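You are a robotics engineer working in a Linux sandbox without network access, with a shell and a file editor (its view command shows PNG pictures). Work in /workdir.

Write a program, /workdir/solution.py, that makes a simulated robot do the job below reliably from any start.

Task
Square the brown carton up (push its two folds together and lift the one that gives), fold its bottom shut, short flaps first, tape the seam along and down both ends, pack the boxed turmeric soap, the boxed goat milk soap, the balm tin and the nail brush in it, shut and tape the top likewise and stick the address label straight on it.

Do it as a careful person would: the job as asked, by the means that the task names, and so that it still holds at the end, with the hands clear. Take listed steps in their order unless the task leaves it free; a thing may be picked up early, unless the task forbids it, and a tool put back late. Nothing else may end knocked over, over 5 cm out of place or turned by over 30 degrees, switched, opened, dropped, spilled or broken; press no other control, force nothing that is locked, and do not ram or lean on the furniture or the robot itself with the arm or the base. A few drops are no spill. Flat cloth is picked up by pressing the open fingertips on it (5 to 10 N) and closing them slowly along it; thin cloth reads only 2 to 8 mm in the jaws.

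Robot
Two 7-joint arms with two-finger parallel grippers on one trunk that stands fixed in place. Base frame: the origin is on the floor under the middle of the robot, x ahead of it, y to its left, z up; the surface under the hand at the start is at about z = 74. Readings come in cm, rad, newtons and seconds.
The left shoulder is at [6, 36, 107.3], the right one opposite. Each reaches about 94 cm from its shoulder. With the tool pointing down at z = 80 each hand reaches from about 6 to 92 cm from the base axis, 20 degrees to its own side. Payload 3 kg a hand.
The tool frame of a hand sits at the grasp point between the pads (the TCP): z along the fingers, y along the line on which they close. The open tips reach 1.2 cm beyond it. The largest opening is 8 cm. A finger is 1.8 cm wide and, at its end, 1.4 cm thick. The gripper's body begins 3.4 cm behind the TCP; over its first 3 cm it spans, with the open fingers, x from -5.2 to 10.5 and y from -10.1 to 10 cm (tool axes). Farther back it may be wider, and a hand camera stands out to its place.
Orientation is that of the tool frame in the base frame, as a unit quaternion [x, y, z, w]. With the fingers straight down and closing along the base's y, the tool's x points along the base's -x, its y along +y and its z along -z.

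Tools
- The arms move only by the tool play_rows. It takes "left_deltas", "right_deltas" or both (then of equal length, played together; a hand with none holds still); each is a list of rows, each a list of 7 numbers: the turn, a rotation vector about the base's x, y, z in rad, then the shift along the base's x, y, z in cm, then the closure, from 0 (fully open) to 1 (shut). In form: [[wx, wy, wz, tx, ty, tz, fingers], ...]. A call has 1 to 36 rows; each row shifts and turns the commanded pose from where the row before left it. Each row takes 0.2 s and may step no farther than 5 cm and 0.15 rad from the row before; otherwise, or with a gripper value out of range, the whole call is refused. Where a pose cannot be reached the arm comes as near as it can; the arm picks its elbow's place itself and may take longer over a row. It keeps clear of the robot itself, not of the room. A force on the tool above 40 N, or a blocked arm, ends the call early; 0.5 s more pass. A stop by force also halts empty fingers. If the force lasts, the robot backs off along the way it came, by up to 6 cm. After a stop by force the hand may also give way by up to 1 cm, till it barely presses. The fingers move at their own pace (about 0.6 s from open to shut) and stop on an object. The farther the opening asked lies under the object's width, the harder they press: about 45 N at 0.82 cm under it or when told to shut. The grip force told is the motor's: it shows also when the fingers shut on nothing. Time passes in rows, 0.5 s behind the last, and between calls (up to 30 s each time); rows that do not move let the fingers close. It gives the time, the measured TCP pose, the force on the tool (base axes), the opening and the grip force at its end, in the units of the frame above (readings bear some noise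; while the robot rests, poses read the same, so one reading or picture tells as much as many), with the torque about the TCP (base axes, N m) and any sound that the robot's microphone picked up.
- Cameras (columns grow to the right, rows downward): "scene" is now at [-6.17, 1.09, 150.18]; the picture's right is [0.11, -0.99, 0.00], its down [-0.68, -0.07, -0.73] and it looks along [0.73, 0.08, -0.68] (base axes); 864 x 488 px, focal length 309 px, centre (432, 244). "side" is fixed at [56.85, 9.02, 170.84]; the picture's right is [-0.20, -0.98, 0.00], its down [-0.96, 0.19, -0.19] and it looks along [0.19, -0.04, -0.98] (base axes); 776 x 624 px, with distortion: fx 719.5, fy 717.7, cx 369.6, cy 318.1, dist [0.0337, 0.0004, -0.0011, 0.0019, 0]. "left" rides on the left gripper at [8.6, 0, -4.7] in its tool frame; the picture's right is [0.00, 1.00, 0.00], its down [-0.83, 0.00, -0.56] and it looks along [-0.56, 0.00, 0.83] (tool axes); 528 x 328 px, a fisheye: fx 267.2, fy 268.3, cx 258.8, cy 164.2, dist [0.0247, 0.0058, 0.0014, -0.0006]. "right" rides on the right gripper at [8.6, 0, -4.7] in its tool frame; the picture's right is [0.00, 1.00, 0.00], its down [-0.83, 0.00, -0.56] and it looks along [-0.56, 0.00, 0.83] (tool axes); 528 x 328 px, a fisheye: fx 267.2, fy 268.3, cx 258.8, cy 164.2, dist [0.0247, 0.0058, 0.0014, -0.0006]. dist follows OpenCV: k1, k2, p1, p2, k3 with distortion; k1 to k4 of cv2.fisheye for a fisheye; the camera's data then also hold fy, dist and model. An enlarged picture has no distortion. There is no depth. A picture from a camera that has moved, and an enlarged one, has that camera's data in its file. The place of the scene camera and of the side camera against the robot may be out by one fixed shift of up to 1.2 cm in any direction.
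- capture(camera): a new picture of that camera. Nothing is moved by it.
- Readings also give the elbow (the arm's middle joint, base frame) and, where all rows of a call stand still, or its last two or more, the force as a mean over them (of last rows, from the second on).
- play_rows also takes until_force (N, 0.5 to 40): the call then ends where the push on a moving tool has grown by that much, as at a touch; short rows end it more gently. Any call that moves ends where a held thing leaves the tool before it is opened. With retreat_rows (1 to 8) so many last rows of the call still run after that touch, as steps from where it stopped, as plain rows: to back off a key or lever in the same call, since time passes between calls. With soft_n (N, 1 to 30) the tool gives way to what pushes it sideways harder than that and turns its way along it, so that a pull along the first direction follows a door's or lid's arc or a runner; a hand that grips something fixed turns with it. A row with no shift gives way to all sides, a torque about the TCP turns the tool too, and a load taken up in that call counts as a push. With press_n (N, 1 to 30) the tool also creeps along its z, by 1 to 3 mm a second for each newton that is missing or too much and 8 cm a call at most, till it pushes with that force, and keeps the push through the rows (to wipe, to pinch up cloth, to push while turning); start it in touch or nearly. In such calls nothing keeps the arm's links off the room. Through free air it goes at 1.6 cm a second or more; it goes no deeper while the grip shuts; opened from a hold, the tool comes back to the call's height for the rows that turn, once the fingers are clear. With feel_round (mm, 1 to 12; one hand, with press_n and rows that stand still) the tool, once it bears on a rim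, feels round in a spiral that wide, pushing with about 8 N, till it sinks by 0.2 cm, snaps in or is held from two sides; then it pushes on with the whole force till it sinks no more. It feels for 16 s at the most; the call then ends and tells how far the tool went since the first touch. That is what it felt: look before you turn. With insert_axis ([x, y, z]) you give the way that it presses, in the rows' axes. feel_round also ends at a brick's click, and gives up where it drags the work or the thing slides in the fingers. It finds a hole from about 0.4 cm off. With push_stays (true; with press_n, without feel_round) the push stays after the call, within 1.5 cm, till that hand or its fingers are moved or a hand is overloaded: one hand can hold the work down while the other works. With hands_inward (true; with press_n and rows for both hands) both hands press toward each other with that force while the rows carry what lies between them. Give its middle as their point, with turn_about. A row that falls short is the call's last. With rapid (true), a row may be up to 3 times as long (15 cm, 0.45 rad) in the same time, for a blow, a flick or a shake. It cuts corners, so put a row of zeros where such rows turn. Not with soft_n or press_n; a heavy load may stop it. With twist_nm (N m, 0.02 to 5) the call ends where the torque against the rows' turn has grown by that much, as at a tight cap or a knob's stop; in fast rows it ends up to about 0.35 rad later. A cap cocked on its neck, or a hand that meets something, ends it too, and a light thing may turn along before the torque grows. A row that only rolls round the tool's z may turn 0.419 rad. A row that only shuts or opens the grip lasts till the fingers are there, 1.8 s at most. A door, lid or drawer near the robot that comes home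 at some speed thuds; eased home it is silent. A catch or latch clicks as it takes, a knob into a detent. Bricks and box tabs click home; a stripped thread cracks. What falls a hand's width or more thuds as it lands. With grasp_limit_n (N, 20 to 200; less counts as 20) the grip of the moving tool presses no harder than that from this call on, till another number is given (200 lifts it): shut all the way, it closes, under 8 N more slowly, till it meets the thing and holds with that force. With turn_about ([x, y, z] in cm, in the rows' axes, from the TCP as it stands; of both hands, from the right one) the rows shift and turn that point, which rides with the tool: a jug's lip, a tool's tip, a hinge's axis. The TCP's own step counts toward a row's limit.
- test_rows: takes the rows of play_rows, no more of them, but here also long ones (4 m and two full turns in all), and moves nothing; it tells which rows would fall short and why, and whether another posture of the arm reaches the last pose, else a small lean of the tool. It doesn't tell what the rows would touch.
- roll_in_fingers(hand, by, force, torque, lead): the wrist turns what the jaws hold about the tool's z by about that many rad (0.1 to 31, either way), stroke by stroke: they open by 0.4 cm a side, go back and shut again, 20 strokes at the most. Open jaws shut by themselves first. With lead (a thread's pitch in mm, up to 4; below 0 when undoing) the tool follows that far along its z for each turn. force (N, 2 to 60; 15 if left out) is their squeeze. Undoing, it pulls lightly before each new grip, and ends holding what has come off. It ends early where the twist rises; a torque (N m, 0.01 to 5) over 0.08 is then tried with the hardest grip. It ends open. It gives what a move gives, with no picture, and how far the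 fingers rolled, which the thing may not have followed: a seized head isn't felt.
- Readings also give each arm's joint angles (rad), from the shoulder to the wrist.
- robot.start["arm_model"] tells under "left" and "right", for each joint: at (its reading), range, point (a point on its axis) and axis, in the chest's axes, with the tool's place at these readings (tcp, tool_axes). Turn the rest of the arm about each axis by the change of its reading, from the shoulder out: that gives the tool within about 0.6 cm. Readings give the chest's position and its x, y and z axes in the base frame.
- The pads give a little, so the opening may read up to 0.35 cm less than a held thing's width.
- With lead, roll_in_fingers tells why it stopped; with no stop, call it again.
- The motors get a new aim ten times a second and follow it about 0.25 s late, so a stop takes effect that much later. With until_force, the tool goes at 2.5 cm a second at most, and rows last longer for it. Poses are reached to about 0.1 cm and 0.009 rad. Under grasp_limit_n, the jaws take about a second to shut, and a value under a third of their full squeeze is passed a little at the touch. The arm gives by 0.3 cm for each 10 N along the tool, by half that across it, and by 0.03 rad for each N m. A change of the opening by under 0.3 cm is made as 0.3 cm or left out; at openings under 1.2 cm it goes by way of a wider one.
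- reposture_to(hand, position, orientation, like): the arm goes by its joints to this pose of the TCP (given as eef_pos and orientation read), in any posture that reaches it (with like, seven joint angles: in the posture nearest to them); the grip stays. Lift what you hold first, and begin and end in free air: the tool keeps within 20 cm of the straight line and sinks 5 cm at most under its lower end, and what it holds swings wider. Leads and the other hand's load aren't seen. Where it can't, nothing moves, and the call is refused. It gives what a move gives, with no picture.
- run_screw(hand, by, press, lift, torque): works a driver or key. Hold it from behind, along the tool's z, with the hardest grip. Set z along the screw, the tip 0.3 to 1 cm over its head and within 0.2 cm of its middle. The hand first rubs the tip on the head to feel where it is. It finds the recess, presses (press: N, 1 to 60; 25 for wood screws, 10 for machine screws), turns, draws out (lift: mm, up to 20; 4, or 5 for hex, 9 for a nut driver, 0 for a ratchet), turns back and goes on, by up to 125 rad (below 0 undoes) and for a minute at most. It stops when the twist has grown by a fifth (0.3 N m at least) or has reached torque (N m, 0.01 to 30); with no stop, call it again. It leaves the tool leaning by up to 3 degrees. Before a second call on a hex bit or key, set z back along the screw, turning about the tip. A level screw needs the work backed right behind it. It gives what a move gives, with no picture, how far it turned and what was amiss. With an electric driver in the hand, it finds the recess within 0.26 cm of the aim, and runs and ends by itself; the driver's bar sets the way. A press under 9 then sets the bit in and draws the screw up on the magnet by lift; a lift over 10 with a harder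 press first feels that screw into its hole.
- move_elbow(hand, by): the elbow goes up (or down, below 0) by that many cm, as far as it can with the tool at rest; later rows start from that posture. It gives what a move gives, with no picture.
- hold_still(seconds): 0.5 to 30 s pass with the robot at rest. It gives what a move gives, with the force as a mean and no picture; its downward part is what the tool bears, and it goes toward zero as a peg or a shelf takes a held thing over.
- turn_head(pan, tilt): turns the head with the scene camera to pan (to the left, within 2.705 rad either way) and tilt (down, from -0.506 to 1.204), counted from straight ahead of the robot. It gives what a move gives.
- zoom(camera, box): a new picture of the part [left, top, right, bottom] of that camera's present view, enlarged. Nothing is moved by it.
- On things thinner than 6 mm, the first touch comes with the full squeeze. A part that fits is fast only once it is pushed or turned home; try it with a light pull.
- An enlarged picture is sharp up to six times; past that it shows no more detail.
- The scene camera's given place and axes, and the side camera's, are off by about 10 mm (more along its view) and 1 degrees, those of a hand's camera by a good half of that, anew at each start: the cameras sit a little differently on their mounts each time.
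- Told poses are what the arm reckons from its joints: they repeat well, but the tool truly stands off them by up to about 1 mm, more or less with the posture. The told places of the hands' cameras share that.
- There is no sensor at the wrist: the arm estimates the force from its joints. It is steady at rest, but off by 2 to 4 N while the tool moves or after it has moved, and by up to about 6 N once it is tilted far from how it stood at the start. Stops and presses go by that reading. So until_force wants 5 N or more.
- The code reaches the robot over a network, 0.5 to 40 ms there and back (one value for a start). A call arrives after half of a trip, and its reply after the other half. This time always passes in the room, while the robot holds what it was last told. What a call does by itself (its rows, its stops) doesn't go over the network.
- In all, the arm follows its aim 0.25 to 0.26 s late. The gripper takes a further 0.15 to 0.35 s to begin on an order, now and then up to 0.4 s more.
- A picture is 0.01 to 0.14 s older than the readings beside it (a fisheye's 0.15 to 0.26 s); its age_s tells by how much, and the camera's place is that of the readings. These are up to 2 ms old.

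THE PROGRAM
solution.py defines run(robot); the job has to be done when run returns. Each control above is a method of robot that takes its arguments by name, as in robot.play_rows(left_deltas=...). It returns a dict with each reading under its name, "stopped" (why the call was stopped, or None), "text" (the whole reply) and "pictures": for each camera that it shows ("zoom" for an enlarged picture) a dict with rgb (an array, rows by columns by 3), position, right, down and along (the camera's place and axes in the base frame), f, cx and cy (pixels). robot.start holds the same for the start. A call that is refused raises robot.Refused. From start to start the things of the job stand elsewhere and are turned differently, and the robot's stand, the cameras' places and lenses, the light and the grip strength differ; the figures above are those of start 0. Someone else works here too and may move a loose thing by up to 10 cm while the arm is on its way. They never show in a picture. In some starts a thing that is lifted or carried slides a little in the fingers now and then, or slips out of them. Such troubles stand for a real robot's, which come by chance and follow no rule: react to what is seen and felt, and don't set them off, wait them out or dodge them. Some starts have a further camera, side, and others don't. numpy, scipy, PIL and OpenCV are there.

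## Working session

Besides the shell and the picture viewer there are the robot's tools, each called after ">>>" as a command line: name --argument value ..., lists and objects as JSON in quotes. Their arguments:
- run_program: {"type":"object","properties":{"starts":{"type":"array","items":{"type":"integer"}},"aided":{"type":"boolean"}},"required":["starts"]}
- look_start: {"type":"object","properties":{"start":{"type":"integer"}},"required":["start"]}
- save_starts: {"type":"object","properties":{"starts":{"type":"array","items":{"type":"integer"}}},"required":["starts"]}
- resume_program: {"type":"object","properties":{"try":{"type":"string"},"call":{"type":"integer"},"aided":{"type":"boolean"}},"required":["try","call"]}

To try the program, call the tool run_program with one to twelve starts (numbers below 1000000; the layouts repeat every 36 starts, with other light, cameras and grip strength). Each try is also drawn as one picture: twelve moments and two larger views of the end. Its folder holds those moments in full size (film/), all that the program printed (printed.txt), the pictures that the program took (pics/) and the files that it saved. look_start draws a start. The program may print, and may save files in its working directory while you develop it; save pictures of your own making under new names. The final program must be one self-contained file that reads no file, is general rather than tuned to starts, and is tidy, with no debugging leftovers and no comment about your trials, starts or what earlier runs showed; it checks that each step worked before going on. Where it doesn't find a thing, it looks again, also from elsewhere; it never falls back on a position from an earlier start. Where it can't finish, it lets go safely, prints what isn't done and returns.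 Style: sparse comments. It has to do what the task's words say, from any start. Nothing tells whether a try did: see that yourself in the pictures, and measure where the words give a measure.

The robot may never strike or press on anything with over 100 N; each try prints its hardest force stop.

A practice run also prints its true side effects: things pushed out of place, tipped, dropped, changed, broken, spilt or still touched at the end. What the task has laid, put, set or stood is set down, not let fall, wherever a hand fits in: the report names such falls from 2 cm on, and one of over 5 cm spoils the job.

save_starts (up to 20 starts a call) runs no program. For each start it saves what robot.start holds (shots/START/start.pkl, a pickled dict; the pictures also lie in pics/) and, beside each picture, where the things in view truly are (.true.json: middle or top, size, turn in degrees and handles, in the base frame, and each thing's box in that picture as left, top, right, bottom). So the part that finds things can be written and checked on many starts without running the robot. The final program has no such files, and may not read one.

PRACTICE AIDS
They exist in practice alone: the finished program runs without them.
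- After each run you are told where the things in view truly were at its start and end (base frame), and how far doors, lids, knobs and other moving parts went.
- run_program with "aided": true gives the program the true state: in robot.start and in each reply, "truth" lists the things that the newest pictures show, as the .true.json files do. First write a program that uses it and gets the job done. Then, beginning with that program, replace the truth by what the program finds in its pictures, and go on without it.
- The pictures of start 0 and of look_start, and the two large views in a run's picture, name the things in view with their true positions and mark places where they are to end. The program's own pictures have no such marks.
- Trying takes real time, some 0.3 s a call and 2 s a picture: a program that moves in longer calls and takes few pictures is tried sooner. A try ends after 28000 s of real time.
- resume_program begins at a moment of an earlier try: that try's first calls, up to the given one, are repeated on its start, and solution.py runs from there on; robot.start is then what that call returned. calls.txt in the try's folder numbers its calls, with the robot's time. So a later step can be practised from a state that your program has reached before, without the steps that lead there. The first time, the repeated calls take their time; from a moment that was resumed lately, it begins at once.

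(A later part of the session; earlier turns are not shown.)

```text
start 144: the program ran to its end; ended at 924 s after 562 calls; force stops 0; side effects: none; picture: runs/090_start144/film.png
truly, at the start (base frame, cm): brown carton middle [74.6, -0.5, 74.2], turned -102.0 degrees; boxed turmeric soap middle [63.1, 23.0, 75.8], turned -92.0 degrees; brown carton inside top [70.5, 0.4, 81.8], turned -102.0 degrees; boxed goat milk soap middle [64.0, 34.9, 75.8], turned -87.0 degrees; balm tin middle [73.1, 21.7, 75.8], turned -94.0 degrees; nail brush middle [74.4, 33.7, 75.9], turned -100.0 degrees; address label middle [84.7, 22.1, 81.5], turned -94.0 degrees; goods mat middle [68.8, 28.6, 74.2], turned -94.0 degrees; brown carton back bottom flap middle [63.0, -13.3, 75.1], turned to 0.0 degrees (shut 90.0, open 0.0); brown carton right bottom flap middle [62.7, -16.9, 74.4], turned to -0.0 degrees (shut 90.0, open 0.0); brown carton front bottom flap middle [66.2, 1.3, 74.2], turned to 0.0 degrees (shut 90.0, open 0.0); brown carton left bottom flap middle [67.3, 4.7, 74.8], turned to 0.0 degrees (shut 90.0, open 0.0); brown carton back wall middle [71.5, -15.1, 75.1], turned to 178.0 degrees (shut 90.0, open 0.0); brown carton left wall middle [75.3, 3.0, 74.8], turned to 2.0 degrees (shut 90.0, open 0.0); label feeder middle [87.3, 22.0, 77.7], turned -94.0 degrees; brown carton back top flap middle [79.9, -16.9, 75.1], turned to 0.0 degrees (shut 90.0, open 0.0)
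truly, at the end (base frame, cm): brown carton middle [67.5, 2.5, 79.0], turned -17.0 degrees; boxed turmeric soap middle [64.3, -7.6, 75.7], turned 73.0 degrees; brown carton inside top [65.2, -4.8, 74.8], turned -17.0 degrees; boxed goat milk soap middle [64.2, -7.9, 78.2], turned -107.0 degrees; balm tin middle [66.5, -0.4, 75.7], turned -21.0 degrees; nail brush middle [64.5, -7.0, 81.0], turned -107.0 degrees; address label middle [65.9, -1.2, 84.0], turned -106.0 degrees; brown carton back top flap middle [64.1, -8.5, 83.8], turned to 90.3 degrees (shut 90.0, open 0.0); brown carton front top flap middle [66.4, -1.1, 83.8], turned to 90.5 degrees (shut 90.0, open 0.0); brown carton right top flap middle [72.3, -7.0, 83.3], turned to 92.3 degrees (shut 90.0, open 0.0); brown carton left top flap middle [58.2, -2.7, 83.3], turned to 92.4 degrees (shut 90.0, open 0.0); brown carton back wall middle [63.0, -12.2, 79.0], turned to 90.1 degrees (shut 90.0, open 0.0); brown carton right wall middle [75.9, -8.1, 79.0], turned to 89.9 degrees (shut 90.0, open 0.0); brown carton left wall middle [54.5, -1.6, 79.0], turned to 89.9 degrees (shut 90.0, open 0.0); brown carton back bottom flap middle [64.1, -8.5, 74.2], turned to 90.0 degrees (shut 90.0, open 0.0); brown carton front bottom flap middle [66.4, -1.1, 74.2], turned to 90.0 degrees (shut 90.0, open 0.0)
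truly, parts that move: brown carton back bottom flap turns from 90 (shut) to 0 (open) degrees: 0 at the start, -1.9 to 90.5 on the way, 90 at the end; brown carton right bottom flap turns from 90 (shut) to 0 (open) degrees: -0 at the start, -0 to 157 on the way, 90 at the end; brown carton front bottom flap turns from 90 (shut) to 0 (open) degrees: 0 at the start, 0 to 90.5 on the way, 90 at the end; brown carton left bottom flap turns from 90 (shut) to 0 (open) degrees: 0 at the start, 0 to 157.5 on the way, 89.7 at the end; brown carton back wall turns from 90 (shut) to 0 (open) degrees: 178 at the start, 45.2 to 178 on the way, 90.1 at the end; brown carton left wall turns from 90 (shut) to 0 (open) degrees: 2 at the start, 2 to 134.8 on the way, 89.9 at the end; brown carton back top flap turns from 90 (shut) to 0 (open) degrees: 0 at the start, -95.4 to 90.5 on the way, 90.3 at the end; brown carton front top flap turns from 90 (shut) to 0 (open) degrees: 0 at the start, -96.1 to 90.5 on the way, 90.5 at the end
The carton is packed, taped and labelled.

start 145: the program ran to its end; ended at 1704 s after 1022 calls; force stops 0; side effects: none; picture: runs/090_start145/film.png
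truly, at the start (base frame, cm): brown carton middle [69.1, 3.4, 74.2], turned -98.0 degrees; boxed turmeric soap middle [61.9, 23.3, 75.8], turned -85.0 degrees; brown carton inside top [65.0, 4.0, 81.8], turned -98.0 degrees; boxed goat milk soap middle [61.4, 35.3, 75.8], turned -80.0 degrees; balm tin middle [71.9, 23.2, 75.8], turned -88.0 degrees; nail brush middle [71.8, 35.2, 75.9], turned -94.0 degrees; address label middle [85.9, 24.2, 81.5], turned -81.0 degrees; brown carton back bottom flap middle [58.5, -10.2, 75.1], turned to 0.0 degrees (shut 90.0, open 0.0); brown carton right bottom flap middle [58.4, -13.7, 74.4], turned to -0.0 degrees (shut 90.0, open 0.0); goods mat middle [66.8, 29.5, 74.2], turned -88.0 degrees; brown carton front bottom flap middle [60.6, 4.6, 74.2], turned to 0.0 degrees (shut 90.0, open 0.0); brown carton back wall middle [67.0, -11.4, 75.1], turned to 178.0 degrees (shut 90.0, open 0.0); brown carton left bottom flap middle [61.5, 8.1, 74.8], turned to 0.0 degrees (shut 90.0, open 0.0); brown carton left wall middle [69.6, 6.9, 74.8], turned to 2.0 degrees (shut 90.0, open 0.0); brown carton back top flap middle [75.6, -12.6, 75.1], turned to 0.0 degrees (shut 90.0, open 0.0); brown carton front top flap middle [77.7, 2.2, 74.2], turned to 0.0 degrees (shut 90.0, open 0.0)
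truly, at the end (base frame, cm): brown carton middle [67.9, 3.4, 79.0], turned -18.0 degrees; boxed turmeric soap middle [64.7, -6.3, 75.6], turned -108.0 degrees; brown carton inside top [65.6, -3.9, 74.8], turned -18.0 degrees; boxed goat milk soap middle [64.5, -7.2, 78.2], turned -108.0 degrees; balm tin middle [66.9, 0.1, 75.6], turned -30.0 degrees; nail brush middle [64.8, -5.9, 81.0], turned -107.0 degrees; address label middle [66.3, -0.3, 84.0], turned -106.0 degrees; brown carton back top flap middle [64.4, -7.6, 83.8], turned to 90.4 degrees (shut 90.0, open 0.0); brown carton front top flap middle [66.8, -0.2, 83.8], turned to 90.6 degrees (shut 90.0, open 0.0); brown carton left top flap middle [58.6, -1.7, 83.1], turned to 94.4 degrees (shut 90.0, open 0.0); brown carton right top flap middle [72.6, -6.2, 83.1], turned to 94.1 degrees (shut 90.0, open 0.0); brown carton back wall middle [63.2, -11.2, 79.0], turned to 90.2 degrees (shut 90.0, open 0.0); brown carton left wall middle [54.9, -0.5, 79.0], turned to 89.8 degrees (shut 90.0, open 0.0); brown carton right wall middle [76.2, -7.4, 79.0], turned to 89.8 degrees (shut 90.0, open 0.0); brown carton back bottom flap middle [64.4, -7.6, 74.2], turned to 90.0 degrees (shut 90.0, open 0.0); brown carton front bottom flap middle [66.8, -0.2, 74.2], turned to 90.0 degrees (shut 90.0, open 0.0)
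truly, parts that move: brown carton back bottom flap turns from 90 (shut) to 0 (open) degrees: 0 at the start, -1.9 to 90.5 on the way, 90 at the end; brown carton right bottom flap turns from 90 (shut) to 0 (open) degrees: -0 at the start, -0.4 to 156.5 on the way, 89.7 at the end; brown carton front bottom flap turns from 90 (shut) to 0 (open) degrees: 0 at the start, 0 to 90.5 on the way, 90 at the end; brown carton back wall turns from 90 (shut) to 0 (open) degrees: 178 at the start, 45 to 178 on the way, 90.2 at the end; brown carton left bottom flap turns from 90 (shut) to 0 (open) degrees: 0 at the start, 0 to 156.5 on the way, 89.7 at the end; brown carton left wall turns from 90 (shut) to 0 (open) degrees: 2 at the start, 2 to 135 on the way, 89.8 at the end; brown carton back top flap turns from 90 (shut) to 0 (open) degrees: 0 at the start, -95.5 to 90.6 on the way, 90.4 at the end; brown carton front top flap turns from 90 (shut) to 0 (open) degrees: 0 at the start, -97.5 to 90.6 on the way, 90.6 at the end
The carton is packed, taped and labelled.

start 146: the program ran to its end; ended at 932 s after 562 calls; force stops 0; side effects: none; picture: runs/090_start146/film.png
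truly, at the start (base frame, cm): brown carton middle [71.1, 1.9, 74.2], turned -78.0 degrees; boxed turmeric soap middle [61.5, 22.7, 75.8], turned -87.0 degrees; brown carton inside top [67.0, 1.1, 81.9], turned -78.0 degrees; boxed goat milk soap middle [61.5, 34.7, 75.8], turned -83.0 degrees; balm tin middle [71.5, 22.2, 75.8], turned -90.0 degrees; nail brush middle [71.9, 34.2, 75.9], turned -96.0 degrees; address label middle [84.3, 21.9, 81.5], turned -100.0 degrees; brown carton front bottom flap middle [62.6, 0.2, 74.2], turned to 0.0 degrees (shut 90.0, open 0.0); brown carton left bottom flap middle [62.3, 3.7, 74.8], turned to 0.0 degrees (shut 90.0, open 0.0); brown carton back bottom flap middle [65.6, -14.5, 75.1], turned to 0.0 degrees (shut 90.0, open 0.0); brown carton left wall middle [70.4, 5.3, 74.8], turned to 2.0 degrees (shut 90.0, open 0.0); goods mat middle [66.7, 28.7, 74.2], turned -90.0 degrees; brown carton back wall middle [74.1, -12.8, 75.1], turned to 178.0 degrees (shut 90.0, open 0.0); brown carton left top flap middle [78.4, 7.0, 74.8], turned to 0.0 degrees (shut 90.0, open 0.0); brown carton front top flap middle [79.5, 3.6, 74.2], turned to 0.0 degrees (shut 90.0, open 0.0); brown carton back top flap middle [82.6, -11.0, 75.1], turned to 0.0 degrees (shut 90.0, open 0.0)
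truly, at the end (base frame, cm): brown carton middle [67.4, 2.5, 79.0], turned -17.0 degrees; boxed turmeric soap middle [64.2, -7.7, 75.6], turned 73.0 degrees; brown carton inside top [65.1, -4.8, 74.8], turned -17.0 degrees; boxed goat milk soap middle [64.1, -8.2, 78.2], turned -107.0 degrees; balm tin middle [66.4, -0.7, 75.6], turned -17.0 degrees; nail brush middle [64.5, -6.7, 81.0], turned -107.0 degrees; address label middle [65.8, -1.3, 84.0], turned -108.0 degrees; brown carton back top flap middle [64.0, -8.6, 83.8], turned to 90.3 degrees (shut 90.0, open 0.0); brown carton front top flap middle [66.2, -1.2, 83.8], turned to 90.4 degrees (shut 90.0, open 0.0); brown carton left top flap middle [58.1, -2.7, 83.3], turned to 92.2 degrees (shut 90.0, open 0.0); brown carton right top flap middle [72.2, -7.0, 83.3], turned to 92.1 degrees (shut 90.0, open 0.0); brown carton back wall middle [62.9, -12.2, 79.0], turned to 90.2 degrees (shut 90.0, open 0.0); brown carton left wall middle [54.4, -1.6, 79.0], turned to 89.8 degrees (shut 90.0, open 0.0); brown carton right wall middle [75.8, -8.2, 79.0], turned to 89.8 degrees (shut 90.0, open 0.0); brown carton back bottom flap middle [64.0, -8.6, 74.2], turned to 90.0 degrees (shut 90.0, open 0.0); brown carton front bottom flap middle [66.2, -1.2, 74.2], turned to 90.0 degrees (shut 90.0, open 0.0)
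truly, parts that move: brown carton front bottom flap turns from 90 (shut) to 0 (open) degrees: 0 at the start, 0 to 90.5 on the way, 90 at the end; brown carton left bottom flap turns from 90 (shut) to 0 (open) degrees: 0 at the start, 0 to 158.7 on the way, 90.1 at the end; brown carton back bottom flap turns from 90 (shut) to 0 (open) degrees: 0 at the start, -1.9 to 90.4 on the way, 90 at the end; brown carton left wall turns from 90 (shut) to 0 (open) degrees: 2 at the start, 2 to 135 on the way, 89.8 at the end; brown carton back wall turns from 90 (shut) to 0 (open) degrees: 178 at the start, 45 to 178 on the way, 90.2 at the end; brown carton left top flap turns from 90 (shut) to 0 (open) degrees: 0 at the start, -18.3 to 156.7 on the way, 92.2 at the end; brown carton front top flap turns from 90 (shut) to 0 (open) degrees: 0 at the start, -96.4 to 90.5 on the way, 90.4 at the end; brown carton back top flap turns from 90 (shut) to 0 (open) degrees: 0 at the start, -95.9 to 90.4 on the way, 90.3 at the end
The carton is packed, taped and labelled.

start 147: the program ran to its end; ended at 938 s after 579 calls; force stops 0; side effects: none; picture: runs/090_start147/film.png
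truly, at the start (base frame, cm): brown carton middle [69.9, 1.9, 74.2], turned -79.0 degrees; boxed turmeric soap middle [61.8, 22.5, 75.8], turned -84.0 degrees; brown carton inside top [65.8, 1.1, 81.8], turned -79.0 degrees; boxed goat milk soap middle [61.1, 34.4, 75.8], turned -79.0 degrees; balm tin middle [71.8, 22.5, 75.8], turned -87.0 degrees; nail brush middle [71.5, 34.5, 75.9], turned -93.0 degrees; address label middle [84.8, 22.2, 81.5], turned -96.0 degrees; goods mat middle [66.7, 28.7, 74.2], turned -87.0 degrees; brown carton front bottom flap middle [61.4, 0.2, 74.2], turned to 0.0 degrees (shut 90.0, open 0.0); brown carton left bottom flap middle [61.1, 3.8, 74.8], turned to 0.0 degrees (shut 90.0, open 0.0); brown carton back bottom flap middle [64.2, -14.5, 75.1], turned to 0.0 degrees (shut 90.0, open 0.0); brown carton right bottom flap middle [65.3, -17.9, 74.4], turned to -0.0 degrees (shut 90.0, open 0.0)
truly, at the end (base frame, cm): brown carton middle [67.4, 2.5, 79.0], turned -18.0 degrees; boxed turmeric soap middle [64.2, -7.3, 75.7], turned 72.0 degrees; brown carton inside top [65.1, -4.8, 74.8], turned -18.0 degrees; boxed goat milk soap middle [64.0, -8.1, 78.3], turned -108.0 degrees; balm tin middle [66.5, -0.5, 75.7], turned -28.0 degrees; nail brush middle [64.4, -6.6, 81.0], turned 73.0 degrees; address label middle [65.8, -1.3, 84.0], turned -108.0 degrees; brown carton back top flap middle [64.0, -8.5, 83.8], turned to 90.4 degrees (shut 90.0, open 0.0); brown carton front top flap middle [66.3, -1.1, 83.8], turned to 90.5 degrees (shut 90.0, open 0.0); brown carton right top flap middle [72.2, -7.1, 83.2], turned to 92.8 degrees (shut 90.0, open 0.0); brown carton left top flap middle [58.1, -2.6, 83.2], turned to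 93.4 degrees (shut 90.0, open 0.0); brown carton back wall middle [62.9, -12.2, 79.0], turned to 90.5 degrees (shut 90.0, open 0.0); brown carton right wall middle [75.8, -8.2, 79.0], turned to 89.5 degrees (shut 90.0, open 0.0); brown carton left wall middle [54.5, -1.5, 79.0], turned to 89.5 degrees (shut 90.0, open 0.0); brown carton back bottom flap middle [64.0, -8.5, 74.2], turned to 90.0 degrees (shut 90.0, open 0.0); brown carton front bottom flap middle [66.3, -1.1, 74.2], turned to 90.0 degrees (shut 90.0, open 0.0)
truly, parts that move: brown carton front bottom flap turns from 90 (shut) to 0 (open) degrees: 0 at the start, 0 to 90.5 on the way, 90 at the end; brown carton left bottom flap turns from 90 (shut) to 0 (open) degrees: 0 at the start, 0 to 156.6 on the way, 89.7 at the end; brown carton back bottom flap turns from 90 (shut) to 0 (open) degrees: 0 at the start, -1.9 to 90.5 on the way, 90 at the end; brown carton right bottom flap turns from 90 (shut) to 0 (open) degrees: -0 at the start, -0.1 to 158.5 on the way, 90.1 at the end; brown carton left wall turns from 90 (shut) to 0 (open) degrees: 2 at the start, 2 to 135 on the way, 89.5 at the end; brown carton left top flap turns from 90 (shut) to 0 (open) degrees: 0 at the start, -17.9 to 158.3 on the way, 93.4 at the end; brown carton back wall turns from 90 (shut) to 0 (open) degrees: 178 at the start, 45 to 178 on the way, 90.5 at the end; brown carton back top flap turns from 90 (shut) to 0 (open) degrees: 0 at the start, -96.9 to 90.5 on the way, 90.4 at the end
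The carton is packed, taped and labelled.

start 148: the program ran to its end; ended at 928 s after 571 calls; force stops 0; side effects: none; picture: runs/090_start148/film.png
truly, at the start (base frame, cm): boxed turmeric soap middle [63.0, 23.6, 75.8], turned -87.0 degrees; brown carton inside top [67.6, 4.7, 81.8], turned -102.0 degrees; boxed goat milk soap middle [62.9, 35.6, 75.8], turned -82.0 degrees; balm tin middle [73.0, 23.2, 75.8], turned -89.0 degrees; nail brush middle [73.3, 35.2, 75.9], turned -95.0 degrees; address label middle [85.6, 22.8, 81.5], turned -84.0 degrees; brown carton back bottom flap middle [60.1, -9.0, 75.1], turned to 0.0 degrees (shut 90.0, open 0.0); brown carton right bottom flap middle [59.7, -12.5, 74.4], turned to -0.0 degrees (shut 90.0, open 0.0); brown carton back wall middle [68.5, -10.8, 75.1], turned to 178.0 degrees (shut 90.0, open 0.0); brown carton front bottom flap middle [63.3, 5.7, 74.2], turned to 0.0 degrees (shut 90.0, open 0.0); goods mat middle [68.1, 29.6, 74.2], turned -89.0 degrees; brown carton left bottom flap middle [64.4, 9.0, 74.8], turned to 0.0 degrees (shut 90.0, open 0.0); brown carton left wall middle [72.5, 7.3, 74.8], turned to 2.0 degrees (shut 90.0, open 0.0); brown carton back top flap middle [77.0, -12.6, 75.1], turned to 0.0 degrees (shut 90.0, open 0.0); brown carton front top flap middle [80.1, 2.0, 74.2], turned to 0.0 degrees (shut 90.0, open 0.0); brown carton left top flap middle [80.5, 5.5, 74.8], turned to 0.0 degrees (shut 90.0, open 0.0)
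truly, at the end (base frame, cm): brown carton middle [67.9, 2.8, 79.0], turned -18.0 degrees; boxed turmeric soap middle [64.6, -7.1, 75.6], turned -108.0 degrees; brown carton inside top [65.5, -4.4, 74.8], turned -18.0 degrees; boxed goat milk soap middle [64.5, -7.8, 78.2], turned -108.0 degrees; balm tin middle [67.0, -0.1, 75.6], turned -18.0 degrees; nail brush middle [64.9, -6.2, 81.0], turned 72.0 degrees; address label middle [66.3, -0.9, 84.0], turned -107.0 degrees; brown carton back top flap middle [64.4, -8.2, 83.8], turned to 90.4 degrees (shut 90.0, open 0.0); brown carton front top flap middle [66.7, -0.8, 83.8], turned to 90.5 degrees (shut 90.0, open 0.0); brown carton right top flap middle [72.5, -6.8, 83.2], turned to 92.5 degrees (shut 90.0, open 0.0); brown carton left top flap middle [58.5, -2.1, 83.3], turned to 92.4 degrees (shut 90.0, open 0.0); brown carton back wall middle [63.2, -11.8, 79.0], turned to 90.6 degrees (shut 90.0, open 0.0); brown carton right wall middle [76.1, -8.0, 79.0], turned to 89.4 degrees (shut 90.0, open 0.0); brown carton left wall middle [54.9, -1.0, 79.0], turned to 89.4 degrees (shut 90.0, open 0.0); brown carton back bottom flap middle [64.4, -8.2, 74.2], turned to 90.0 degrees (shut 90.0, open 0.0); brown carton front bottom flap middle [66.7, -0.8, 74.2], turned to 90.0 degrees (shut 90.0, open 0.0)
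truly, parts that move: brown carton back bottom flap turns from 90 (shut) to 0 (open) degrees: 0 at the start, -1.9 to 90.4 on the way, 90 at the end; brown carton right bottom flap turns from 90 (shut) to 0 (open) degrees: -0 at the start, -0.5 to 156 on the way, 89.9 at the end; brown carton back wall turns from 90 (shut) to 0 (open) degrees: 178 at the start, 45 to 178 on the way, 90.6 at the end; brown carton front bottom flap turns from 90 (shut) to 0 (open) degrees: 0 at the start, 0 to 90.4 on the way, 90 at the end; brown carton left bottom flap turns from 90 (shut) to 0 (open) degrees: 0 at the start, 0 to 157.7 on the way, 89.7 at the end; brown carton left wall turns from 90 (shut) to 0 (open) degrees: 2 at the start, 2 to 135 on the way, 89.4 at the end; brown carton back top flap turns from 90 (shut) to 0 (open) degrees: 0 at the start, -97.3 to 90.5 on the way, 90.4 at the end; brown carton front top flap turns from 90 (shut) to 0 (open) degrees: 0 at the start, -95.9 to 90.5 on the way, 90.5 at the end
The carton is packed, taped and labelled.

start 149: the program ran to its end; ended at 939 s after 576 calls; force stops 0; side effects: none; picture: runs/090_start149/film.png
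truly, at the start (base frame, cm): brown carton middle [71.4, -0.4, 74.2], turned -107.0 degrees; boxed turmeric soap middle [64.3, 23.4, 75.8], turned -85.0 degrees; brown carton inside top [67.3, 0.9, 81.8], turned -107.0 degrees; boxed goat milk soap middle [63.8, 35.4, 75.8], turned -80.0 degrees; balm tin middle [74.3, 23.4, 75.8], turned -88.0 degrees; nail brush middle [74.2, 35.4, 75.9], turned -94.0 degrees; address label middle [86.0, 21.9, 81.5], turned -82.0 degrees; brown carton back bottom flap middle [58.8, -12.2, 75.1], turned to 0.0 degrees (shut 90.0, open 0.0); brown carton right bottom flap middle [58.1, -15.7, 74.4], turned to -0.0 degrees (shut 90.0, open 0.0); brown carton back wall middle [67.0, -14.7, 75.1], turned to 178.0 degrees (shut 90.0, open 0.0); brown carton front bottom flap middle [63.1, 2.1, 74.2], turned to 0.0 degrees (shut 90.0, open 0.0); brown carton left bottom flap middle [64.5, 5.4, 74.8], turned to 0.0 degrees (shut 90.0, open 0.0); brown carton back top flap middle [75.3, -17.2, 75.1], turned to 0.0 degrees (shut 90.0, open 0.0); brown carton left wall middle [72.4, 3.0, 74.8], turned to 2.0 degrees (shut 90.0, open 0.0); brown carton front top flap middle [79.6, -2.8, 74.2], turned to 0.0 degrees (shut 90.0, open 0.0); brown carton left top flap middle [80.3, 0.6, 74.8], turned to 0.0 degrees (shut 90.0, open 0.0)
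truly, at the end (base frame, cm): brown carton middle [67.5, 2.0, 79.0], turned -18.0 degrees; boxed turmeric soap middle [64.3, -8.2, 75.6], turned -108.0 degrees; brown carton inside top [65.2, -5.3, 74.8], turned -18.0 degrees; boxed goat milk soap middle [64.1, -8.6, 78.2], turned -108.0 degrees; balm tin middle [66.6, -1.2, 75.6], turned -30.0 degrees; nail brush middle [64.5, -7.2, 81.0], turned 74.0 degrees; address label middle [65.9, -1.8, 84.0], turned -106.0 degrees; brown carton back top flap middle [64.2, -9.1, 83.8], turned to 90.3 degrees (shut 90.0, open 0.0); brown carton front top flap middle [66.3, -1.6, 83.8], turned to 90.5 degrees (shut 90.0, open 0.0); brown carton right top flap middle [72.3, -7.6, 83.3], turned to 92.3 degrees (shut 90.0, open 0.0); brown carton left top flap middle [58.3, -3.1, 83.2], turned to 93.7 degrees (shut 90.0, open 0.0); brown carton back wall middle [63.1, -12.7, 79.0], turned to 90.9 degrees (shut 90.0, open 0.0); brown carton left wall middle [54.6, -2.0, 79.0], turned to 89.1 degrees (shut 90.0, open 0.0); brown carton right wall middle [75.9, -8.7, 79.0], turned to 89.1 degrees (shut 90.0, open 0.0); brown carton back bottom flap middle [64.2, -9.1, 74.2], turned to 90.0 degrees (shut 90.0, open 0.0); brown carton front bottom flap middle [66.3, -1.6, 74.2], turned to 90.0 degrees (shut 90.0, open 0.0)
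truly, parts that move: brown carton back bottom flap turns from 90 (shut) to 0 (open) degrees: 0 at the start, -1.9 to 90.4 on the way, 90 at the end; brown carton right bottom flap turns from 90 (shut) to 0 (open) degrees: -0 at the start, -0 to 156.3 on the way, 89.9 at the end; brown carton back wall turns from 90 (shut) to 0 (open) degrees: 178 at the start, 45.2 to 178 on the way, 90.9 at the end; brown carton front bottom flap turns from 90 (shut) to 0 (open) degrees: 0 at the start, 0 to 90.5 on the way, 90 at the end; brown carton left bottom flap turns from 90 (shut) to 0 (open) degrees: 0 at the start, 0 to 156 on the way, 89.7 at the end; brown carton back top flap turns from 90 (shut) to 0 (open) degrees: 0 at the start, -97 to 90.4 on the way, 90.3 at the end; brown carton left wall turns from 90 (shut) to 0 (open) degrees: 2 at the start, 2 to 134.8 on the way, 89.1 at the end; brown carton front top flap turns from 90 (shut) to 0 (open) degrees: 0 at the start, -96 to 90.5 on the way, 90.5 at the end
The carton is packed, taped and labelled.

start 150: the program ran to its end; ended at 931 s after 558 calls; force stops 0; side effects: none; picture: runs/090_start150/film.png
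truly, at the start (base frame, cm): brown carton middle [74.9, 1.2, 74.2], turned -106.0 degrees; boxed turmeric soap middle [61.3, 24.8, 75.8], turned -90.0 degrees; brown carton inside top [70.9, 2.4, 81.8], turned -106.0 degrees; boxed goat milk soap middle [61.9, 36.8, 75.8], turned -85.0 degrees; balm tin middle [71.3, 23.8, 75.8], turned -93.0 degrees; nail brush middle [72.2, 35.8, 75.9], turned -99.0 degrees; address label middle [87.1, 24.7, 81.5], turned -96.0 degrees; brown carton back bottom flap middle [62.4, -10.7, 75.1], turned to 0.0 degrees (shut 90.0, open 0.0); brown carton right bottom flap middle [61.8, -14.2, 74.4], turned to -0.0 degrees (shut 90.0, open 0.0); goods mat middle [66.8, 30.6, 74.2], turned -93.0 degrees; brown carton front bottom flap middle [66.6, 3.7, 74.2], turned to 0.0 degrees (shut 90.0, open 0.0); brown carton left bottom flap middle [68.0, 6.9, 74.8], turned to 0.0 degrees (shut 90.0, open 0.0); brown carton back wall middle [70.7, -13.1, 75.1], turned to 178.0 degrees (shut 90.0, open 0.0); brown carton left wall middle [75.9, 4.6, 74.8], turned to 2.0 degrees (shut 90.0, open 0.0); brown carton back top flap middle [78.9, -15.6, 75.1], turned to 0.0 degrees (shut 90.0, open 0.0); brown carton front top flap middle [83.2, -1.2, 74.2], turned to 0.0 degrees (shut 90.0, open 0.0)
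truly, at the end (base frame, cm): brown carton middle [67.2, 2.3, 79.0], turned -17.0 degrees; boxed turmeric soap middle [64.1, -7.8, 75.7], turned -107.0 degrees; brown carton inside top [64.9, -5.1, 74.8], turned -17.0 degrees; boxed goat milk soap middle [63.8, -8.4, 78.3], turned -108.0 degrees; balm tin middle [66.4, -0.7, 75.7], turned -22.0 degrees; nail brush middle [64.3, -6.9, 81.0], turned 73.0 degrees; address label middle [65.7, -1.5, 84.0], turned -107.0 degrees; brown carton back top flap middle [63.9, -8.8, 83.8], turned to 90.4 degrees (shut 90.0, open 0.0); brown carton front top flap middle [66.0, -1.4, 83.8], turned to 90.5 degrees (shut 90.0, open 0.0); brown carton right top flap middle [72.0, -7.3, 83.2], turned to 93.4 degrees (shut 90.0, open 0.0); brown carton left top flap middle [57.9, -2.8, 83.1], turned to 94.2 degrees (shut 90.0, open 0.0); brown carton back wall middle [62.7, -12.4, 79.0], turned to 90.6 degrees (shut 90.0, open 0.0); brown carton left wall middle [54.3, -1.7, 79.0], turned to 89.4 degrees (shut 90.0, open 0.0); brown carton right wall middle [75.6, -8.5, 79.0], turned to 89.4 degrees (shut 90.0, open 0.0); brown carton back bottom flap middle [63.9, -8.8, 74.2], turned to 90.0 degrees (shut 90.0, open 0.0); brown carton front bottom flap middle [66.0, -1.4, 74.2], turned to 90.0 degrees (shut 90.0, open 0.0)
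truly, parts that move: brown carton back bottom flap turns from 90 (shut) to 0 (open) degrees: 0 at the start, -1.9 to 90.5 on the way, 90 at the end; brown carton right bottom flap turns from 90 (shut) to 0 (open) degrees: -0 at the start, -0.3 to 159 on the way, 90.3 at the end; brown carton front bottom flap turns from 90 (shut) to 0 (open) degrees: 0 at the start, 0 to 90.5 on the way, 90 at the end; brown carton left bottom flap turns from 90 (shut) to 0 (open) degrees: 0 at the start, 0 to 157.6 on the way, 89.7 at the end; brown carton back wall turns from 90 (shut) to 0 (open) degrees: 178 at the start, 45.1 to 178 on the way, 90.6 at the end; brown carton left wall turns from 90 (shut) to 0 (open) degrees: 2 at the start, 2 to 134.9 on the way, 89.4 at the end; brown carton back top flap turns from 90 (shut) to 0 (open) degrees: 0 at the start, -95.8 to 90.5 on the way, 90.4 at the end; brown carton front top flap turns from 90 (shut) to 0 (open) degrees: 0 at the start, -96.5 to 90.6 on the way, 90.5 at the end
The carton is packed, taped and labelled.

start 151: the program ran to its end; ended at 359 s after 242 calls; force stops 0; side effects: none; picture: runs/090_start151/film.png
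truly, at the start (base frame, cm): brown carton middle [68.8, -0.1, 74.2], turned -81.0 degrees; boxed turmeric soap middle [62.3, 24.5, 75.8], turned -90.0 degrees; brown carton inside top [64.7, -0.7, 81.8], turned -81.0 degrees; boxed goat milk soap middle [62.9, 36.5, 75.8], turned -86.0 degrees; balm tin middle [72.2, 23.5, 75.8], turned -93.0 degrees; nail brush middle [73.3, 35.5, 75.9], turned -99.0 degrees; address label middle [84.9, 23.3, 81.5], turned -97.0 degrees; brown carton left bottom flap middle [60.2, 2.2, 74.8], turned to 0.0 degrees (shut 90.0, open 0.0); brown carton front bottom flap middle [60.3, -1.4, 74.2], turned to 0.0 degrees (shut 90.0, open 0.0); brown carton back bottom flap middle [62.6, -16.2, 75.1], turned to 0.0 degrees (shut 90.0, open 0.0); brown carton left wall middle [68.3, 3.4, 74.8], turned to 2.0 degrees (shut 90.0, open 0.0); goods mat middle [67.8, 30.2, 74.2], turned -93.0 degrees; brown carton back wall middle [71.1, -14.9, 75.1], turned to 178.0 degrees (shut 90.0, open 0.0); brown carton left top flap middle [76.5, 4.7, 74.8], turned to 0.0 degrees (shut 90.0, open 0.0); brown carton front top flap middle [77.4, 1.2, 74.2], turned to 0.0 degrees (shut 90.0, open 0.0); brown carton back top flap middle [79.7, -13.6, 75.1], turned to 0.0 degrees (shut 90.0, open 0.0)
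truly, at the end (base frame, cm): brown carton middle [67.0, 3.5, 86.4], turned 164.0 degrees; boxed turmeric soap middle [62.3, 24.5, 75.8], turned -90.0 degrees; brown carton inside top [64.9, -3.9, 90.6], turned 164.0 degrees; boxed goat milk soap middle [62.9, 36.5, 75.8], turned -86.0 degrees; balm tin middle [72.2, 23.5, 75.8], turned -93.0 degrees; nail brush middle [73.3, 35.5, 75.9], turned -99.0 degrees; address label middle [84.9, 23.3, 81.5], turned -97.0 degrees; brown carton front bottom flap middle [66.2, 0.6, 93.5], turned to 52.6 degrees (shut 90.0, open 0.0); brown carton back bottom flap middle [63.3, -8.3, 93.5], turned to 52.5 degrees (shut 90.0, open 0.0); brown carton left bottom flap middle [71.9, -5.8, 90.6], turned to 93.5 degrees (shut 90.0, open 0.0); brown carton right bottom flap middle [57.7, -1.9, 90.7], turned to 91.7 degrees (shut 90.0, open 0.0); brown carton left wall middle [75.5, -7.0, 86.4], turned to 89.0 degrees (shut 90.0, open 0.0); brown carton right wall middle [54.0, -0.7, 86.4], turned to 89.0 degrees (shut 90.0, open 0.0); brown carton back wall middle [62.5, -11.2, 86.4], turned to 91.0 degrees (shut 90.0, open 0.0); brown carton front top flap middle [67.0, 3.4, 77.8], turned to 0.9 degrees (shut 90.0, open 0.0); tape mat middle [75.0, -39.6, 74.2], turned -92.0 degrees
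truly, parts that move: brown carton left bottom flap turns from 90 (shut) to 0 (open) degrees: 0 at the start, 0 to 159.1 on the way, 93.5 at the end; brown carton front bottom flap turns from 90 (shut) to 0 (open) degrees: 0 at the start, 0 to 90.5 on the way, 52.6 at the end; brown carton back bottom flap turns from 90 (shut) to 0 (open) degrees: 0 at the start, -1.9 to 90.4 on the way, 52.5 at the end; brown carton left wall turns from 90 (shut) to 0 (open) degrees: 2 at the start, 2 to 135 on the way, 89 at the end; brown carton back wall turns from 90 (shut) to 0 (open) degrees: 178 at the start, 45 to 178 on the way, 91 at the end; brown carton left top flap turns from 90 (shut) to 0 (open) degrees: 0 at the start, 0 to 2.7 on the way, 2.7 at the end; brown carton front top flap turns from 90 (shut) to 0 (open) degrees: 0 at the start, 0 to 1.9 on the way, 0.9 at the end; brown carton back top flap turns from 90 (shut) to 0 (open) degrees: 0 at the start, -0.2 to 1.2 on the way, 1 at the end
Stopped: the tape gun cannot be seen. Not done: tape the bottom; turn the carton over; spread the top flaps; pack the goods; fold the top's short flaps; fold the top's long flaps; tape the top; stick the label on; check the label.

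start 152: the program ran to its end; ended at 964 s after 602 calls; force stops 0; side effects: none; picture: runs/090_start152/film.png
truly, at the start (base frame, cm): brown carton middle [71.9, 2.9, 74.2], turned -82.0 degrees; boxed turmeric soap middle [62.2, 24.1, 75.8], turned -96.0 degrees; brown carton inside top [67.7, 2.3, 81.9], turned -82.0 degrees; boxed goat milk soap middle [63.9, 35.9, 75.8], turned -91.0 degrees; balm tin middle [72.0, 22.1, 75.8], turned -98.0 degrees; nail brush middle [74.2, 33.9, 75.9], turned -104.0 degrees; address label middle [86.3, 23.6, 81.5], turned -95.0 degrees; brown carton front bottom flap middle [63.4, 1.6, 74.2], turned to 0.0 degrees (shut 90.0, open 0.0); brown carton left bottom flap middle [63.2, 5.2, 74.8], turned to 0.0 degrees (shut 90.0, open 0.0); brown carton back bottom flap middle [65.6, -13.2, 75.1], turned to 0.0 degrees (shut 90.0, open 0.0); goods mat middle [68.2, 29.3, 74.2], turned -98.0 degrees; brown carton left wall middle [71.4, 6.4, 74.8], turned to 2.0 degrees (shut 90.0, open 0.0); brown carton back wall middle [74.1, -11.9, 75.1], turned to 178.0 degrees (shut 90.0, open 0.0); brown carton left top flap middle [79.5, 7.6, 74.8], turned to 0.0 degrees (shut 90.0, open 0.0); brown carton front top flap middle [80.4, 4.2, 74.2], turned to 0.0 degrees (shut 90.0, open 0.0); brown carton back top flap middle [82.6, -10.7, 75.1], turned to 0.0 degrees (shut 90.0, open 0.0)
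truly, at the end (base frame, cm): brown carton middle [67.3, 2.6, 79.0], turned -18.0 degrees; boxed turmeric soap middle [64.3, -7.5, 75.6], turned -107.0 degrees; brown carton inside top [65.0, -4.7, 74.8], turned -18.0 degrees; boxed goat milk soap middle [64.1, -8.1, 78.2], turned -108.0 degrees; balm tin middle [66.6, -0.7, 75.6], turned -26.0 degrees; nail brush middle [64.5, -6.8, 81.0], turned -108.0 degrees; address label middle [65.9, -1.2, 84.0], turned -107.0 degrees; brown carton back top flap middle [64.3, -8.5, 83.8], turned to 90.3 degrees (shut 90.0, open 0.0); brown carton front top flap middle [66.1, -1.0, 83.8], turned to 90.4 degrees (shut 90.0, open 0.0); brown carton right top flap middle [72.2, -7.1, 83.2], turned to 92.5 degrees (shut 90.0, open 0.0); brown carton left top flap middle [58.2, -2.4, 83.2], turned to 93.0 degrees (shut 90.0, open 0.0); brown carton back wall middle [63.1, -12.2, 79.0], turned to 91.9 degrees (shut 90.0, open 0.0); brown carton right wall middle [75.9, -8.2, 79.0], turned to 88.1 degrees (shut 90.0, open 0.0); brown carton left wall middle [54.5, -1.4, 79.0], turned to 88.1 degrees (shut 90.0, open 0.0); brown carton back bottom flap middle [64.3, -8.5, 74.2], turned to 90.0 degrees (shut 90.0, open 0.0); brown carton front bottom flap middle [66.1, -1.0, 74.2], turned to 90.0 degrees (shut 90.0, open 0.0)
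truly, parts that move: brown carton front bottom flap turns from 90 (shut) to 0 (open) degrees: 0 at the start, 0 to 90.5 on the way, 90 at the end; brown carton left bottom flap turns from 90 (shut) to 0 (open) degrees: 0 at the start, 0 to 159.6 on the way, 90.6 at the end; brown carton back bottom flap turns from 90 (shut) to 0 (open) degrees: 0 at the start, -1.9 to 90.4 on the way, 90 at the end; brown carton left wall turns from 90 (shut) to 0 (open) degrees: 2 at the start, 2 to 134.8 on the way, 88.1 at the end; brown carton back wall turns from 90 (shut) to 0 (open) degrees: 178 at the start, 45.2 to 178 on the way, 91.9 at the end; brown carton left top flap turns from 90 (shut) to 0 (open) degrees: 0 at the start, -17.5 to 157.8 on the way, 93 at the end; brown carton front top flap turns from 90 (shut) to 0 (open) degrees: 0 at the start, -97.7 to 90.5 on the way, 90.4 at the end; brown carton back top flap turns from 90 (shut) to 0 (open) degrees: 0 at the start, -96.6 to 90.4 on the way, 90.3 at the end
The carton is packed, taped and labelled.
```

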